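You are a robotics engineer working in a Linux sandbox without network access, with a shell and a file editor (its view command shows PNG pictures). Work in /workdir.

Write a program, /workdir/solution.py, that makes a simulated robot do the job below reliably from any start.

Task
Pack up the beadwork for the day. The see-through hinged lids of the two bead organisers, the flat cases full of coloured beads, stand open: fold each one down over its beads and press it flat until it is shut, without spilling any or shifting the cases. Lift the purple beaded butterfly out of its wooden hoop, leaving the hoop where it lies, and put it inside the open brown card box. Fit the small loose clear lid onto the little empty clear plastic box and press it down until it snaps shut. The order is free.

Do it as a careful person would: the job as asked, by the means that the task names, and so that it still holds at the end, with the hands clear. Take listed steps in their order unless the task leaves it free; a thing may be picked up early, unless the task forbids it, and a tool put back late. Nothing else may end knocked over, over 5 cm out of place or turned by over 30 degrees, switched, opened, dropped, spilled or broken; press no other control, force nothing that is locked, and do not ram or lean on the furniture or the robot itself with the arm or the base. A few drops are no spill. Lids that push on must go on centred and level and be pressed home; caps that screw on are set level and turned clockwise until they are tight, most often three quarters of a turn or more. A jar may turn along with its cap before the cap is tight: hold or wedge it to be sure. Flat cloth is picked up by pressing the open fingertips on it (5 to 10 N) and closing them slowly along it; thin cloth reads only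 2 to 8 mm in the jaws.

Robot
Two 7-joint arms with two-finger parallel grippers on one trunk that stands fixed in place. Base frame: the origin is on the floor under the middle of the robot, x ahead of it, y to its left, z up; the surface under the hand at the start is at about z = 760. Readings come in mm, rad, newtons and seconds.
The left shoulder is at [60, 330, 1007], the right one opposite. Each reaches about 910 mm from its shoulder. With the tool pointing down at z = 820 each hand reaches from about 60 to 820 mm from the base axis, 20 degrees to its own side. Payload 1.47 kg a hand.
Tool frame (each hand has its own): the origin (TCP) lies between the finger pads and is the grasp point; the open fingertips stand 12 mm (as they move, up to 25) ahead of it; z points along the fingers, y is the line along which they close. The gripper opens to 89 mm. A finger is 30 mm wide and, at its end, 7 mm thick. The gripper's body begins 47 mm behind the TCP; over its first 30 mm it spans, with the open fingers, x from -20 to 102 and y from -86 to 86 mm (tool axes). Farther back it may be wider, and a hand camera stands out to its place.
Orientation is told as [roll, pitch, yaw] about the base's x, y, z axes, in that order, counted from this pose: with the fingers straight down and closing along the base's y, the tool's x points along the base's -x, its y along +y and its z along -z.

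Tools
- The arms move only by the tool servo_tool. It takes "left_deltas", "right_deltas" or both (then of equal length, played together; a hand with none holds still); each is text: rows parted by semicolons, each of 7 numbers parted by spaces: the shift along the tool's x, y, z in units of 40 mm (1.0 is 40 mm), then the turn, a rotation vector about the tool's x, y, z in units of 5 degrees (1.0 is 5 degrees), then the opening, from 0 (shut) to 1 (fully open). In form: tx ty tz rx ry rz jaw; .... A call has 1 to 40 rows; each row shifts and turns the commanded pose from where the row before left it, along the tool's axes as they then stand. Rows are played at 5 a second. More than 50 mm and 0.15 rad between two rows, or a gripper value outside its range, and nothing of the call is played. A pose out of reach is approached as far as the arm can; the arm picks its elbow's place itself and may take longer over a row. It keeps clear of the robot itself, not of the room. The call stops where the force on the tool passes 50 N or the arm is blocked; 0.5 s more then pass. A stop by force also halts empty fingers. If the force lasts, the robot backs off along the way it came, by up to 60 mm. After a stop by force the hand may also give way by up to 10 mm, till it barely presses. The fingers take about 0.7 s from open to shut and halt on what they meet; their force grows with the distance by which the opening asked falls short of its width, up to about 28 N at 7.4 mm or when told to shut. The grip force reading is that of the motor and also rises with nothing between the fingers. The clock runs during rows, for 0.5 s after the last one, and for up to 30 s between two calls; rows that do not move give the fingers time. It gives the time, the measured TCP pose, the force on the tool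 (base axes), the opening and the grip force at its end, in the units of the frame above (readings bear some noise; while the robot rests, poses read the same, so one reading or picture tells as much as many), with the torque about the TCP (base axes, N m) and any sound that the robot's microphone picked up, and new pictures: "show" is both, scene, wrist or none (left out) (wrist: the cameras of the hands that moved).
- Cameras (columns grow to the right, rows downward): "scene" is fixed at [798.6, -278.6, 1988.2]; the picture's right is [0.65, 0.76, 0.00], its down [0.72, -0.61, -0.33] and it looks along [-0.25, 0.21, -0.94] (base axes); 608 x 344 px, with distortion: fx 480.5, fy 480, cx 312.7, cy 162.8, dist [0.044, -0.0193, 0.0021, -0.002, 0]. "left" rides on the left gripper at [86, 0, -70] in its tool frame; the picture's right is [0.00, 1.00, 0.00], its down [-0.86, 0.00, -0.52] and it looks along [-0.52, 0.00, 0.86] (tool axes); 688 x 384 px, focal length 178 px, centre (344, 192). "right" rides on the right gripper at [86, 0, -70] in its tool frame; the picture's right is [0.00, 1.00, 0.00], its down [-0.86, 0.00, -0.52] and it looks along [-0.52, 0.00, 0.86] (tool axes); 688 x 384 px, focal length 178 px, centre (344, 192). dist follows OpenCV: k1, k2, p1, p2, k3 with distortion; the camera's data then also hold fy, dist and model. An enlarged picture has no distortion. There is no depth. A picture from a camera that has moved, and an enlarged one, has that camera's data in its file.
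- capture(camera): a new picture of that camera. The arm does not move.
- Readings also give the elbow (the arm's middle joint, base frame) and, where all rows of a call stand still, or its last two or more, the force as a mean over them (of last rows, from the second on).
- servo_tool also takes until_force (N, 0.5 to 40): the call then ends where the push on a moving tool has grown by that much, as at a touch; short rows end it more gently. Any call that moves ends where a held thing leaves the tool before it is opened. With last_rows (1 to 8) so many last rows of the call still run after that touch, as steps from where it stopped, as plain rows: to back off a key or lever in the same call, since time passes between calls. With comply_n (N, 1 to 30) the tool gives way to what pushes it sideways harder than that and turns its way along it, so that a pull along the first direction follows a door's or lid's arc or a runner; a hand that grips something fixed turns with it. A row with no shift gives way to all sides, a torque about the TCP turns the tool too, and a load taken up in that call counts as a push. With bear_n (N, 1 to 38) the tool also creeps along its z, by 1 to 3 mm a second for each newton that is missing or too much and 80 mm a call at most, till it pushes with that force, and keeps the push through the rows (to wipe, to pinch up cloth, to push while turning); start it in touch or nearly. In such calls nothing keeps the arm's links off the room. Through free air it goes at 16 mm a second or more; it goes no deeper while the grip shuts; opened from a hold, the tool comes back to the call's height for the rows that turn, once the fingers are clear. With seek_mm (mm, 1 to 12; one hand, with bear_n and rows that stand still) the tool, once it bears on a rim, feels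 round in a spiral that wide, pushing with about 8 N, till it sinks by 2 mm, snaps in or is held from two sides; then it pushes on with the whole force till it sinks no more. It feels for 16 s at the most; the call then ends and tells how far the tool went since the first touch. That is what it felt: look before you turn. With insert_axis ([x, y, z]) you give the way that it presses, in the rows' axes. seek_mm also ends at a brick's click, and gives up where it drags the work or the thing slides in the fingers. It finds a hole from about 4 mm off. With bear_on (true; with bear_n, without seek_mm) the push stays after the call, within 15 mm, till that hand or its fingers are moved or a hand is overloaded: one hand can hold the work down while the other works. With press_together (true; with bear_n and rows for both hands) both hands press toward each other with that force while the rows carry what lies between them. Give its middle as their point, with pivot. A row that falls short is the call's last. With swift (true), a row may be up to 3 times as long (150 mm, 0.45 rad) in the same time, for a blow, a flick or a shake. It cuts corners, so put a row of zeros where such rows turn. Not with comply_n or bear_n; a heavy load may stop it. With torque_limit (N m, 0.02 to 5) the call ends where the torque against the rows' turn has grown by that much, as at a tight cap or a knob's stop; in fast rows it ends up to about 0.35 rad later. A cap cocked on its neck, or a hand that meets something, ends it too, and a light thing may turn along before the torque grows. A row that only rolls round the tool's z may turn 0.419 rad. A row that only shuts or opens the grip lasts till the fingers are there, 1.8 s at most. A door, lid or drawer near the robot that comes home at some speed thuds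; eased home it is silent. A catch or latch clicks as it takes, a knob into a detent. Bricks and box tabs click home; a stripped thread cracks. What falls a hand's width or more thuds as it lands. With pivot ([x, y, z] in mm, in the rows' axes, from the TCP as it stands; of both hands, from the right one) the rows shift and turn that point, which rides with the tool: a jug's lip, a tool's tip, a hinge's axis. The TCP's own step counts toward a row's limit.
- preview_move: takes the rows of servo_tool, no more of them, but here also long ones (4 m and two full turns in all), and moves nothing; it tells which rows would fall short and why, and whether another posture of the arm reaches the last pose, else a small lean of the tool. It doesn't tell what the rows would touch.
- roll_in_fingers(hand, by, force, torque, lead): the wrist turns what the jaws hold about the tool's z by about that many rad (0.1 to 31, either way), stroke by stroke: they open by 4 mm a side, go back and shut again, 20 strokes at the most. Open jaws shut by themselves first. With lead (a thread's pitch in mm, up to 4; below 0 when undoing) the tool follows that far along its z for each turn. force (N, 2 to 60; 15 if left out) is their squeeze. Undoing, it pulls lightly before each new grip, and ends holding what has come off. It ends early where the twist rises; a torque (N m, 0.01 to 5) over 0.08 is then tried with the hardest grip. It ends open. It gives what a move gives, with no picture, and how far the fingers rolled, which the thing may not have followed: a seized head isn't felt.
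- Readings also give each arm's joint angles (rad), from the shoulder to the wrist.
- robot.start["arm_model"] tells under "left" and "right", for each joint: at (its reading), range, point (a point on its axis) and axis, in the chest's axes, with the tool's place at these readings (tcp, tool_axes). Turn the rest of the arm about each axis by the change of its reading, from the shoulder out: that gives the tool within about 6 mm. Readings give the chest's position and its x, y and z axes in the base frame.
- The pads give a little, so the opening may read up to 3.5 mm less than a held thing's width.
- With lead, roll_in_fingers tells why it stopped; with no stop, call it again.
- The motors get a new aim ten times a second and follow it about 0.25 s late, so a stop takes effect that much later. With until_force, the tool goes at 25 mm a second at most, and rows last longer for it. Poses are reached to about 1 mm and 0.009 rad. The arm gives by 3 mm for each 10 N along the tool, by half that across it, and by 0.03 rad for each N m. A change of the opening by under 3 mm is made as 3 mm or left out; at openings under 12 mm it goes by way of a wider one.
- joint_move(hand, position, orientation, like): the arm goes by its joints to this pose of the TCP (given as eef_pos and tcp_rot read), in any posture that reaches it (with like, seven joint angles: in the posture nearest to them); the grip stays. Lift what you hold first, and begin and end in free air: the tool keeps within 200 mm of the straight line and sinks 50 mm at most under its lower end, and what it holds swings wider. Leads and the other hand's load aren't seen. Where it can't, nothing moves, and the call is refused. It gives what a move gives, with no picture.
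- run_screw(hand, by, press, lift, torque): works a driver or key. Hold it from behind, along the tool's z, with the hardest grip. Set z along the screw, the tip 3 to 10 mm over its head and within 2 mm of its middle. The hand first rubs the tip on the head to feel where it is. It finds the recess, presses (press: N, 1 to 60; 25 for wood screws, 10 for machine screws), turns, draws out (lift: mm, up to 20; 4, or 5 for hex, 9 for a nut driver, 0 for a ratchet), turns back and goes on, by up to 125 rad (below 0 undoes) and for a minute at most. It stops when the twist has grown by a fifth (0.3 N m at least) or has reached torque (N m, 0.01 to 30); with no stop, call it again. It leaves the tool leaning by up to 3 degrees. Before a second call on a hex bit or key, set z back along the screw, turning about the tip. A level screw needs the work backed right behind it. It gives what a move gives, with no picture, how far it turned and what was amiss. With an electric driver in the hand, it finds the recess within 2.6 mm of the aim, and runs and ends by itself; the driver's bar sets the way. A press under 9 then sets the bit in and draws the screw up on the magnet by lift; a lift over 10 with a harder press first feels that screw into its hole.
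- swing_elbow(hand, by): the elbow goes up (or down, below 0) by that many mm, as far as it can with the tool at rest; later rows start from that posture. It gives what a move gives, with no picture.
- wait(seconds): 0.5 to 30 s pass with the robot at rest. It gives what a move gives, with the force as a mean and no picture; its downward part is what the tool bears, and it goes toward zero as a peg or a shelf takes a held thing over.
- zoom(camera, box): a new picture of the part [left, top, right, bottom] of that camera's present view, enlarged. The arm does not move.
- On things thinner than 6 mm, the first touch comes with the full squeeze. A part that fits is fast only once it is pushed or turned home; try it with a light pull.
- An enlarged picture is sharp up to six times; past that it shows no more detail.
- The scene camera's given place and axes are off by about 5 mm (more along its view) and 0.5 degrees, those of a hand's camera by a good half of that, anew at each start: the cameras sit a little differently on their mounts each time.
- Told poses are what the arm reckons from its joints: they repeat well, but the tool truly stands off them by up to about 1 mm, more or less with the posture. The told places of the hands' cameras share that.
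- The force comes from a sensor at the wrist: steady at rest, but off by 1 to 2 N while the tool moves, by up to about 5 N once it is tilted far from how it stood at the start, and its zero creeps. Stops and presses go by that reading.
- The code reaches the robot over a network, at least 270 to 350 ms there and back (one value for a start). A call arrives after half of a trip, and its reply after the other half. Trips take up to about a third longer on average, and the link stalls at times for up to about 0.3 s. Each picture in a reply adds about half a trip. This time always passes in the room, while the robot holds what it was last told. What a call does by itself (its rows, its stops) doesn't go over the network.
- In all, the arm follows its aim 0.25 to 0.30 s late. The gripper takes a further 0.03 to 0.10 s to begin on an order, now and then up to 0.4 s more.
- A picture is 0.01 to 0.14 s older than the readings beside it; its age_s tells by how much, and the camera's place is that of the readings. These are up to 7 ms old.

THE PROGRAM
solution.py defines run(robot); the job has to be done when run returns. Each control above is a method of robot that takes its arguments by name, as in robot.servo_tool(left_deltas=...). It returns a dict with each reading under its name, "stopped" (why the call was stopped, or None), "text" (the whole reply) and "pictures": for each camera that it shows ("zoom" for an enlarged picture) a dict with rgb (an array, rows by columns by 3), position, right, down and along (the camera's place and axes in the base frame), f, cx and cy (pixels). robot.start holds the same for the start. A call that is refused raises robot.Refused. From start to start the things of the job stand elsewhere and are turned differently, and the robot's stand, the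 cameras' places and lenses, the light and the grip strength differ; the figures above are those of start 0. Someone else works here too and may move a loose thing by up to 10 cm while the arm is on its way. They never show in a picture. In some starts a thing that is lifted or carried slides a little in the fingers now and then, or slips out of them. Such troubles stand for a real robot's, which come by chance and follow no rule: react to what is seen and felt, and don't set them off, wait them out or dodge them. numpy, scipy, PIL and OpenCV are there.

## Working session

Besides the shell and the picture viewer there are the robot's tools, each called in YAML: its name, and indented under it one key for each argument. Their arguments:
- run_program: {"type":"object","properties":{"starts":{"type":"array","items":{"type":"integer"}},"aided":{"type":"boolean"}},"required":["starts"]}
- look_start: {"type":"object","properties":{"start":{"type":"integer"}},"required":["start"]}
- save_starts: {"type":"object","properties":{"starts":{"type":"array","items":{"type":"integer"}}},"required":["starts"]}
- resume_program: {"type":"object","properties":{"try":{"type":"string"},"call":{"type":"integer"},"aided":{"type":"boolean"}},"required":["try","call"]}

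Start 0 reads:
time_s: 0.0
left_eef_pos: [363.4, 147.0, 1095.3]
left_tcp_rot: [0.0, 0.0, 0.002]
left_ft_force: [0.0, 0.0, 0.0]
left_moment: [0.0, 0.0, 0.0]
left_width: 88.8
left_gripper_force: 0.1
left_joint angles: [0.845, -0.429, -0.234, 2.075, -0.096, 1.485, -2.499]
left_elbow: [19.0, 395.0, 1295.1]
right_eef_pos: [454.7, -662.4, 1092.5]
right_tcp_rot: [0.0, 0.0, 0.0]
right_ft_force: [0.0, 0.0, 0.0]
right_moment: [0.0, 0.0, 0.0]
right_width: 88.8
right_gripper_force: 0.0
right_joint angles: [-0.682, 0.14, -0.019, 1.513, 0.002, 1.491, 2.44]
right_elbow: [131.1, -389.1, 1290.1]
chest position: [0.2, -0.1, 1006.9]
chest axes: [[1.0, -0.0002, 0.0], [0.0002, 1.0, 0.0], [0.0, 0.0, 1.0]]
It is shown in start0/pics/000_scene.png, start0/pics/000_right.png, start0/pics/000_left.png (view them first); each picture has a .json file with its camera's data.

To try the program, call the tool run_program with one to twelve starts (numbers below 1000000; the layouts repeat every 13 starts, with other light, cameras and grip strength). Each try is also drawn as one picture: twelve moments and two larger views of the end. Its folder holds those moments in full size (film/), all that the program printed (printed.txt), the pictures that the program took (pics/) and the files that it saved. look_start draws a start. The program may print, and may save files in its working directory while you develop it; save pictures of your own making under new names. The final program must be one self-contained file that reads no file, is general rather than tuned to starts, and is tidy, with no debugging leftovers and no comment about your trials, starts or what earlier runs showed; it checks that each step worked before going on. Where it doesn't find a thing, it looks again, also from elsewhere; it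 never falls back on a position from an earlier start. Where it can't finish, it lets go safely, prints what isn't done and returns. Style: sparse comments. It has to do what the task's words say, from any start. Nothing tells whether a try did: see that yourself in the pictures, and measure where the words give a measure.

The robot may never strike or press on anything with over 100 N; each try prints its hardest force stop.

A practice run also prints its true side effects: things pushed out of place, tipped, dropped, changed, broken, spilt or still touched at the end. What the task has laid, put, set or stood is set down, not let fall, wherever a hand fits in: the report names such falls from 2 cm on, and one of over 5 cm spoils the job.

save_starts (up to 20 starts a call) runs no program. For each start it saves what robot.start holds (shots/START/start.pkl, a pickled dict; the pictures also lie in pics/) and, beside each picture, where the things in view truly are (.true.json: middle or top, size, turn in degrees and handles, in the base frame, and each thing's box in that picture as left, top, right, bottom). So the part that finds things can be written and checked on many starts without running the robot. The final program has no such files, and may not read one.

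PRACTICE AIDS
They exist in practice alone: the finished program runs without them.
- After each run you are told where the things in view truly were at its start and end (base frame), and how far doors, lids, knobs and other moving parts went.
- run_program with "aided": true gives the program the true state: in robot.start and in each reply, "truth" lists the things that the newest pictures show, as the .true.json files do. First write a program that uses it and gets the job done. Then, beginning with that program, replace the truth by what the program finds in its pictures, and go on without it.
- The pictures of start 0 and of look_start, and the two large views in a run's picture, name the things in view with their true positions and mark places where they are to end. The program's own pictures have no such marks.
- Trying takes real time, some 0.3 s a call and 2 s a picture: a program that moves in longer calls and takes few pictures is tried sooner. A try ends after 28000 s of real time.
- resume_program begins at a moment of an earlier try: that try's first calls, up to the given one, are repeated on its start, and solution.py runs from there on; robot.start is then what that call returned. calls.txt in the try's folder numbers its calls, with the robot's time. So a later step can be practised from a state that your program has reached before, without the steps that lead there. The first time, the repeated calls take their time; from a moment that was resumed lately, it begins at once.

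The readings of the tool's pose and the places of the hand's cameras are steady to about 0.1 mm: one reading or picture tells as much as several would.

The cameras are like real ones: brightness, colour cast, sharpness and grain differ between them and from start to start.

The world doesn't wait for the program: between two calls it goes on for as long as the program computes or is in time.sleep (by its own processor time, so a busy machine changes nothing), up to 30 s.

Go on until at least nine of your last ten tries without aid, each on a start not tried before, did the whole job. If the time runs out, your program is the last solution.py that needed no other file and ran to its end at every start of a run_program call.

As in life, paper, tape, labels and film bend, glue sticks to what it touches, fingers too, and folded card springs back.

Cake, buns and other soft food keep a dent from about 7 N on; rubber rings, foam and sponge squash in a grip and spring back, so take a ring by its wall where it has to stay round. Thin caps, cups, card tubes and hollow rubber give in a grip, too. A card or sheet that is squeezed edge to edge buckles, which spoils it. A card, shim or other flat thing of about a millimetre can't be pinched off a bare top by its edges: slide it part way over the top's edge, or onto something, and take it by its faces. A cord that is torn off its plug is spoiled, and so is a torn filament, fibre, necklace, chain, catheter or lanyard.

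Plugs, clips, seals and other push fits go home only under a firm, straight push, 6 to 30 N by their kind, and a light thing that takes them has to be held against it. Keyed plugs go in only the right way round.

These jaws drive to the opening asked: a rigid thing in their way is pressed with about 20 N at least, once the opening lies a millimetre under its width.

```bash
cd /workdir; ls -laR . | head -50; cat start0/pics/*.json; nproc; python3 -c "import cv2, numpy, scipy; print(cv2.__version__, numpy.__version__, scipy.__version__)"; pip list 2>/dev/null
```

```text
.:
total 16
drwxr-xr-x  4 agent agent 4096 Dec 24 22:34 .
drwxr-xr-x 22 root  root  4096 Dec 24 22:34 ..
drwxr-xr-x  2 agent agent 4096 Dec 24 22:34 pics
drwxr-xr-x  3 agent agent 4096 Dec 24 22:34 start0

./pics:
total 8
drwxr-xr-x 2 agent agent 4096 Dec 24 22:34 .
drwxr-xr-x 4 agent agent 4096 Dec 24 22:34 ..

./start0:
total 12
drwxr-xr-x 3 agent agent 4096 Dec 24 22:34 .
drwxr-xr-x 4 agent agent 4096 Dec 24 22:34 ..
drwxr-xr-x 2 agent agent 4096 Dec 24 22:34 pics

./start0/pics:
total 1188
drwxr-xr-x 2 agent agent   4096 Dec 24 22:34 .
drwxr-xr-x 3 agent agent   4096 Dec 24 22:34 ..
-rw-r--r-- 1 agent agent    194 Jan  1  1970 000_left.json
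-rw-r--r-- 1 agent agent 387301 Jan  1  1970 000_left.png
-rw-r--r-- 1 agent agent    192 Jan  1  1970 000_right.json
-rw-r--r-- 1 agent agent 428490 Jan  1  1970 000_right.png
-rw-r--r-- 1 agent agent    273 Jan  1  1970 000_scene.json
-rw-r--r-- 1 agent agent 375535 Jan  1  1970 000_scene.png
{"position": [277.1, 147.8, 1165.4], "right": [-0.001, 1.0, -0.0013], "down": [0.8567, 0.0015, 0.5157], "along": [0.5157, -0.0006, -0.8567], "f": 177.8, "cx": 344.0, "cy": 192.0, "age_s": 0.021}{"position": [367.9, -662.6, 1162.2], "right": [0.0001, 1.0, -0.0001], "down": [0.8569, 0.0, 0.5155], "along": [0.5155, -0.0002, -0.8569], "f": 177.8, "cx": 344.0, "cy": 192.0, "age_s": 0.048}{"position": [798.6, -278.6, 1988.2], "right": [0.6493, 0.7605, 0.0], "down": [0.7186, -0.6136, -0.3273], "along": [-0.2489, 0.2125, -0.9449], "f": 480.5, "cx": 312.7, "cy": 162.8, "fy": 480.0, "dist": [0.044, -0.0193, 0.0021, -0.002, 0], "model": "radial", "age_s": 0.093}2
4.12.0 2.3.5 1.16.1
```

View /workdir/start0/pics/000_scene.png

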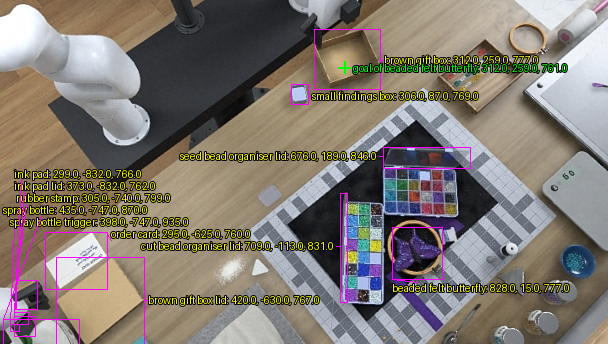

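View /workdir/start0/pics/000_left.png

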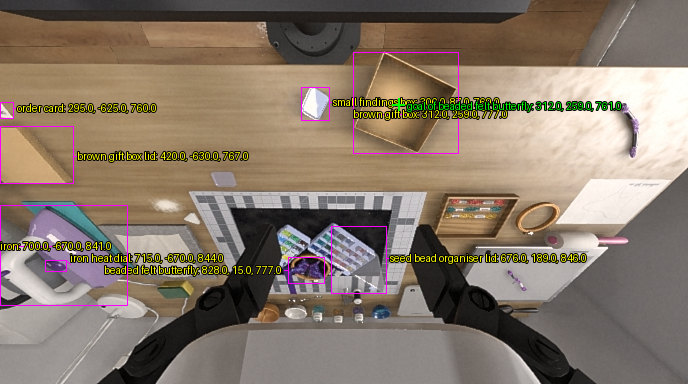

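View /workdir/start0/pics/000_right.png

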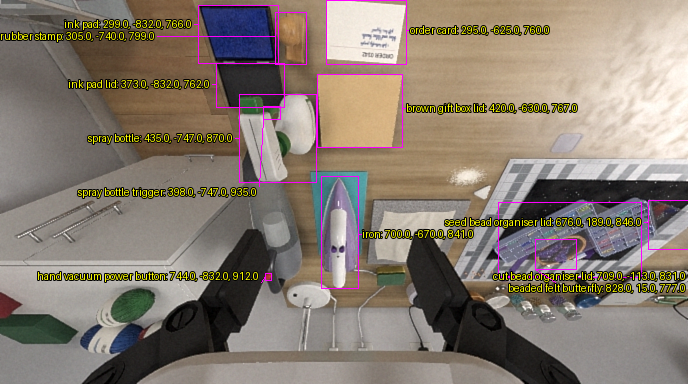

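save_starts:
  starts: [0,1,2,3,4,5,6,7,8,9,10,11,12,13,14,15,16,17,18,19]

```text
shots/0: start.pkl, pics/000_scene.true.json, pics/000_right.true.json, pics/000_left.true.json
shots/1: start.pkl, pics/000_scene.true.json, pics/000_right.true.json, pics/000_left.true.json
shots/2: start.pkl, pics/000_scene.true.json, pics/000_right.true.json, pics/000_left.true.json
shots/3: start.pkl, pics/000_scene.true.json, pics/000_right.true.json, pics/000_left.true.json
shots/4: start.pkl, pics/000_scene.true.json, pics/000_right.true.json, pics/000_left.true.json
shots/5: start.pkl, pics/000_scene.true.json, pics/000_right.true.json, pics/000_left.true.json
shots/6: start.pkl, pics/000_scene.true.json, pics/000_right.true.json, pics/000_left.true.json
shots/7: start.pkl, pics/000_scene.true.json, pics/000_right.true.json, pics/000_left.true.json
shots/8: start.pkl, pics/000_scene.true.json, pics/000_right.true.json, pics/000_left.true.json
shots/9: start.pkl, pics/000_scene.true.json, pics/000_right.true.json, pics/000_left.true.json
shots/10: start.pkl, pics/000_scene.true.json, pics/000_right.true.json, pics/000_left.true.json
shots/11: start.pkl, pics/000_scene.true.json, pics/000_right.true.json, pics/000_left.true.json
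shots/12: start.pkl, pics/000_scene.true.json, pics/000_right.true.json, pics/000_left.true.json
shots/13: start.pkl, pics/000_scene.true.json, pics/000_right.true.json, pics/000_left.true.json
shots/14: start.pkl, pics/000_scene.true.json, pics/000_right.true.json, pics/000_left.true.json
shots/15: start.pkl, pics/000_scene.true.json, pics/000_right.true.json, pics/000_left.true.json
shots/16: start.pkl, pics/000_scene.true.json, pics/000_right.true.json, pics/000_left.true.json
shots/17: start.pkl, pics/000_scene.true.json, pics/000_right.true.json, pics/000_left.true.json
shots/18: start.pkl, pics/000_scene.true.json, pics/000_right.true.json, pics/000_left.true.json
shots/19: start.pkl, pics/000_scene.true.json, pics/000_right.true.json, pics/000_left.true.json
```

```bash
cd /workdir; ls -R shots/0; cat shots/0/pics/000_scene.true.json; echo; cat shots/0/pics/000_left.true.json; python3 -c "
import pickle
s=pickle.load(open('shots/0/start.pkl','rb'))
for k,v in s.items():
    if k=='pictures':
        for c,p in v.items(): print(c,{a:(b if a!='rgb' else b.shape) for a,b in p.items()})
    else: print(k,repr(v))
"
```

```text
shots/0:
pics
start.pkl

shots/0/pics:
000_left.json
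000_left.png
000_left.true.json
000_right.json
000_right.png
000_right.true.json
000_scene.json
000_scene.png
000_scene.true.json
{"time_s": 0.0, "things": [{"name": "cut bead organiser lid", "centre": [709.0, -113.0, 831.0], "handles": [[708.0, -107.0, 883.0]], "moves": "turns", "axis": [0.73, -0.69, 0.0], "pivot": [713.0, -109.0, 781.0], "now": 91.0, "shut_open": [0.0, 180.0], "box": [340, 193, 347, 302]}, {"name": "seed bead organiser lid", "centre": [676.0, 189.0, 846.0], "handles": [[647.0, 151.0, 913.0]], "moves": "turns", "axis": [-0.68, -0.73, 0.0], "pivot": [680.0, 185.0, 781.0], "now": 91.0, "shut_open": [0.0, 180.0], "box": [383, 147, 470, 168]}, {"name": "beaded felt butterfly", "centre": [828.0, 15.0, 777.0], "size": [121.0, 126.0, 25.0], "yaw": -90.0, "tilt": 0, "foot_top_z": [764.0, 789.0], "box": [392, 227, 442, 279]}, {"name": "brown gift box", "top": [312.0, 259.0, 761.0], "size": [147.0, 127.0], "yaw": 69.0}, {"name": "small findings box", "centre": [306.0, 87.0, 769.0], "size": [50.0, 40.0, 18.0], "yaw": 149.0, "tilt": 0, "foot_top_z": [760.0, 778.0], "box": [291, 84, 308, 104]}, {"name": "spray bottle trigger", "centre": [398.0, -747.0, 935.0], "handles": [[391.0, -747.0, 930.0]], "moves": "turns", "axis": [0.0, -1.0, 0.0], "pivot": [402.0, -747.0, 958.0], "now": -0.0, "shut_open": [0.0, 20.0], "box": [10, 324, 19, 331]}, {"name": "spray bottle", "centre": [435.0, -747.0, 870.0], "size": [111.0, 58.0, 220.0], "yaw": 0.0, "tilt": 0, "foot_top_z": [760.0, 980.0], "box": [3, 319, 79, 349]}, {"name": "brown gift box lid", "centre": [420.0, -630.0, 767.0], "size": [154.0, 134.0, 14.0], "yaw": -90.0, "tilt": 0, "foot_top_z": [760.0, 774.0], "box": [56, 257, 144, 347]}, {"name": "brown gift box", "centre": [312.0, 259.0, 777.0], "size": [150.0, 130.0, 35.0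], "yaw": 69.0, "tilt": 0, "foot_top_z": [760.0, 795.0], "box": [314, 29, 380, 89]}, {"name": "rubber stamp", "centre": [305.0, -740.0, 799.0], "size": [62.0, 32.0, 78.0], "yaw": -10.0, "tilt": 0, "foot_top_z": [760.0, 838.0], "handles": [[305.0, -740.0, 821.0]], "box": [16, 280, 37, 309]}, {"name": "iron heat dial", "centre": [715.0, -670.0, 844.0], "handles": [[715.0, -670.0, 845.0]], "moves": "turns", "axis": [0.0, 0.0, -1.0], "pivot": [715.0, -670.0, 839.0], "now": 0.0, "shut_open": [0.0, 270.0]}, {"name": "order card", "centre": [295.0, -625.0, 760.0], "size": [127.0, 76.0, 0.0], "yaw": -93.0, "tilt": 0, "foot_top_z": [760.0, 760.0], "box": [45, 232, 107, 289]}, {"name": "ink pad lid", "centre": [373.0, -832.0, 762.0], "handles": [[411.0, -832.0, 766.0]], "moves": "turns", "axis": [0.0, 1.0, 0.0], "pivot": [336.0, -832.0, 768.0], "now": 180.0, "shut_open": [0.0, 180.0], "box": [14, 316, 35, 336]}, {"name": "hand vacuum power button", "centre": [744.0, -832.0, 912.0], "handles": [[744.0, -832.0, 914.0]], "moves": "slides", "axis": [0.02, 0.0, -1.0], "now": -0.0, "shut_open": [0.0, 2.0]}, {"name": "iron", "centre": [700.0, -670.0, 841.0], "size": [280.0, 115.0, 151.0], "yaw": 0.0, "tilt": 0, "foot_top_z": [765.0, 916.0], "handles": [[710.0, -670.0, 894.0]]}, {"name": "ink pad", "centre": [299.0, -832.0, 766.0], "size": [110.0, 72.0, 12.0], "yaw": -90.0, "tilt": 0, "foot_top_z": [760.0, 772.0], "box": [14, 312, 28, 324]}]}
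{"time_s": 0.0, "things": [{"name": "cut bead organiser lid", "centre": [709.0, -113.0, 831.0], "handles": [[708.0, -107.0, 883.0]], "moves": "turns", "axis": [0.73, -0.69, 0.0], "pivot": [713.0, -109.0, 781.0], "now": 91.0, "shut_open": [0.0, 180.0]}, {"name": "seed bead organiser lid", "centre": [676.0, 189.0, 846.0], "handles": [[647.0, 151.0, 913.0]], "moves": "turns", "axis": [-0.68, -0.73, 0.0], "pivot": [680.0, 185.0, 781.0], "now": 91.0, "shut_open": [0.0, 180.0], "box": [331, 226, 386, 293]}, {"name": "beaded felt butterfly", "centre": [828.0, 15.0, 777.0], "size": [121.0, 126.0, 25.0], "yaw": -90.0, "tilt": 0, "foot_top_z": [764.0, 789.0], "box": [288, 257, 324, 283]}, {"name": "brown gift box", "top": [312.0, 259.0, 761.0], "size": [147.0, 127.0], "yaw": 69.0}, {"name": "small findings box", "centre": [306.0, 87.0, 769.0], "size": [50.0, 40.0, 18.0], "yaw": 149.0, "tilt": 0, "foot_top_z": [760.0, 778.0], "box": [301, 87, 329, 120]}, {"name": "spray bottle trigger", "centre": [398.0, -747.0, 935.0], "handles": [[391.0, -747.0, 930.0]], "moves": "turns", "axis": [0.0, -1.0, 0.0], "pivot": [402.0, -747.0, 958.0], "now": -0.0, "shut_open": [0.0, 20.0]}, {"name": "spray bottle", "centre": [435.0, -747.0, 870.0], "size": [111.0, 58.0, 220.0], "yaw": 0.0, "tilt": 0, "foot_top_z": [760.0, 980.0]}, {"name": "brown gift box lid", "centre": [420.0, -630.0, 767.0], "size": [154.0, 134.0, 14.0], "yaw": -90.0, "tilt": 0, "foot_top_z": [760.0, 774.0], "box": [0, 126, 73, 183]}, {"name": "brown gift box", "centre": [312.0, 259.0, 777.0], "size": [150.0, 130.0, 35.0], "yaw": 69.0, "tilt": 0, "foot_top_z": [760.0, 795.0], "box": [353, 52, 458, 153]}, {"name": "rubber stamp", "centre": [305.0, -740.0, 799.0], "size": [62.0, 32.0, 78.0], "yaw": -10.0, "tilt": 0, "foot_top_z": [760.0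, 838.0], "handles": [[305.0, -740.0, 821.0]]}, {"name": "iron heat dial", "centre": [715.0, -670.0, 844.0], "handles": [[715.0, -670.0, 845.0]], "moves": "turns", "axis": [0.0, 0.0, -1.0], "pivot": [715.0, -670.0, 839.0], "now": 0.0, "shut_open": [0.0, 270.0], "box": [45, 260, 66, 271]}, {"name": "order card", "centre": [295.0, -625.0, 760.0], "size": [127.0, 76.0, 0.0], "yaw": -93.0, "tilt": 0, "foot_top_z": [760.0, 760.0], "box": [0, 102, 13, 118]}, {"name": "ink pad lid", "centre": [373.0, -832.0, 762.0], "handles": [[411.0, -832.0, 766.0]], "moves": "turns", "axis": [0.0, 1.0, 0.0], "pivot": [336.0, -832.0, 768.0], "now": 180.0, "shut_open": [0.0, 180.0]}, {"name": "hand vacuum power button", "centre": [744.0, -832.0, 912.0], "handles": [[744.0, -832.0, 914.0]], "moves": "slides", "axis": [0.02, 0.0, -1.0], "now": -0.0, "shut_open": [0.0, 2.0]}, {"name": "iron", "centre": [700.0, -670.0, 841.0], "size": [280.0, 115.0, 151.0], "yaw": 0.0, "tilt": 0, "foot_top_z": [765.0, 916.0], "handles": [[710.0, -670.0, 894.0]], "box": [0, 205, 127, 305]}, {"name": "ink pad", "centre": [299.0, -832.0, 766.0], "size": [110.0, 72.0, 12.0], "yaw": -90.0, "tilt": 0, "foot_top_z": [760.0, 772.0]}]}stopped None
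text 'time_s: 0.0\nleft_eef_pos: [363.4, 147.0, 1095.3]\nleft_tcp_rot: [0.0, 0.0, 0.002]\nleft_ft_force: [0.0, 0.0, 0.0]\nleft_moment: [0.0, 0.0, 0.0]\nleft_width: 88.8\nleft_gripper_force: 0.1\nleft_joint angles: [0.845, -0.429, -0.234, 2.075, -0.096, 1.485, -2.499]\nleft_elbow: [19.0, 395.0, 1295.1]\nright_eef_pos: [454.7, -662.4, 1092.5]\nright_tcp_rot: [0.0, 0.0, 0.0]\nright_ft_force: [0.0, 0.0, 0.0]\nright_moment: [0.0, 0.0, 0.0]\nright_width: 88.8\nright_gripper_force: 0.0\nright_joint angles: [-0.682, 0.14, -0.019, 1.513, 0.002, 1.491, 2.44]\nright_elbow: [131.1, -389.1, 1290.1]\nchest position: [0.2, -0.1, 1006.9]\nchest axes: [[1.0, -0.0002, 0.0], [0.0002, 1.0, 0.0], [0.0, 0.0, 1.0]]'
time_s 0.0
left_eef_pos [363.4, 147.0, 1095.3]
left_tcp_rot [0.0, 0.0, 0.002]
left_ft_force [0.0, 0.0, 0.0]
left_moment [0.0, 0.0, 0.0]
left_width 88.8
left_gripper_force 0.1
left_joint angles [0.845, -0.429, -0.234, 2.075, -0.096, 1.485, -2.499]
left_elbow [19.0, 395.0, 1295.1]
right_eef_pos [454.7, -662.4, 1092.5]
right_tcp_rot [0.0, 0.0, 0.0]
right_ft_force [0.0, 0.0, 0.0]
right_moment [0.0, 0.0, 0.0]
right_width 88.8
right_gripper_force 0.0
right_joint angles [-0.682, 0.14, -0.019, 1.513, 0.002, 1.491, 2.44]
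right_elbow [131.1, -389.1, 1290.1]
chest position [0.2, -0.1, 1006.9]
chest axes [[1.0, -0.0002, 0.0], [0.0002, 1.0, 0.0], [0.0, 0.0, 1.0]]
scene {'position': array([ 798.6, -278.6, 1988.2]), 'right': array([0.6493, 0.7605, 0.    ]), 'down': array([ 0.7186, -0.6136, -0.3273]), 'along': array([-0.2489,  0.2125, -0.9449]), 'f': 480.5, 'cx': 312.7, 'cy': 162.8, 'fy': 480.0, 'dist': array([ 0.044 , -0.0193,  0.0021, -0.002 ,  0.    ]), 'model': 'radial', 'age_s': 0.093, 'rgb': (344, 608, 3)}
right {'position': array([ 367.9, -662.6, 1162.2]), 'right': array([ 1.e-04,  1.e+00, -1.e-04]), 'down': array([0.8569, 0.    , 0.5155]), 'along': array([ 5.155e-01, -2.000e-04, -8.569e-01]), 'f': 177.8, 'cx': 344.0, 'cy': 192.0, 'age_s': 0.048, 'rgb': (384, 688, 3)}
left {'position': array([ 277.1,  147.8, 1165.4]), 'right': array([-0.001 ,  1.    , -0.0013]), 'down': array([0.8567, 0.0015, 0.5157]), 'along': array([ 5.157e-01, -6.000e-04, -8.567e-01]), 'f': 177.8, 'cx': 344.0, 'cy': 192.0, 'age_s': 0.021, 'rgb': (384, 688, 3)}
arm_model {'left': {'at': [0.84561, -0.42935, -0.23405, 2.07572, -0.09634, 1.4851, -2.50001], 'range': [[-3.05433, 3.05433], [-2.02458, 2.05949], [-3.05433, 3.05433], [-0.05236, 3.15905], [-3.05433, 3.05433], [-1.65806, 3.10669], [-3.05433, 3.05433]], 'point': [[60.0, 330.0, 0.0], [60.0, 330.0, 0.0], [-20.9, 421.3, 266.4], [19.0, 394.6, 287.7], [302.4, 192.8, 335.3], [302.4, 192.8, 335.3], [363.3, 147.3, 238.3]], 'axis': [[0.0, 0.0, -1.0], [0.7483, 0.6633, 0.0], [0.2761, -0.3115, -0.9092], [0.5881, 0.803, -0.0965], [-0.7989, 0.5954, 0.0854], [0.5975, 0.8019, -0.0007], [0.0002, 0.0008, 1.0]], 'slides': [False, False, False, False, False, False, False], 'tcp': [363.3, 147.2, 88.5], 'tool_axes': [[-1.0, -0.0012, 0.0002], [-0.0012, 1.0, -0.0008], [-0.0002, -0.0008,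 -1.0]]}, 'right': {'at': [-0.68312, 0.13893, -0.0185, 1.5132, 0.00244, 1.48981, 2.43962], 'range': [[-3.05433, 3.05433], [-2.02458, 2.05949], [-3.05433, 3.05433], [-0.05236, 3.15905], [-3.05433, 3.05433], [-1.65806, 3.10669], [-3.05433, 3.05433]], 'point': [[60.0, -330.0, 0.0], [60.0, -330.0, 0.0], [91.5, -355.6, 290.2], [131.2, -389.2, 282.9], [396.8, -613.5, 332.4], [396.8, -613.5, 332.4], [454.8, -662.5, 235.4]], 'axis': [[0.0, 0.0, 1.0], [0.6313, 0.7756, 0.0], [0.1073, -0.0874, 0.9904], [0.6454, 0.7638, -0.0026], [0.7612, -0.6435, -0.0811], [0.6456, 0.7637, -0.0001], [-0.0002, 0.0001, -1.0]], 'slides': [False, False, False, False, False, False, False], 'tcp': [454.8, -662.5, 85.6], 'tool_axes': [[-1.0, -0.0001, 0.0002], [-0.0001, 1.0, 0.0001], [-0.0002, 0.0001, -1.0]]}}
```

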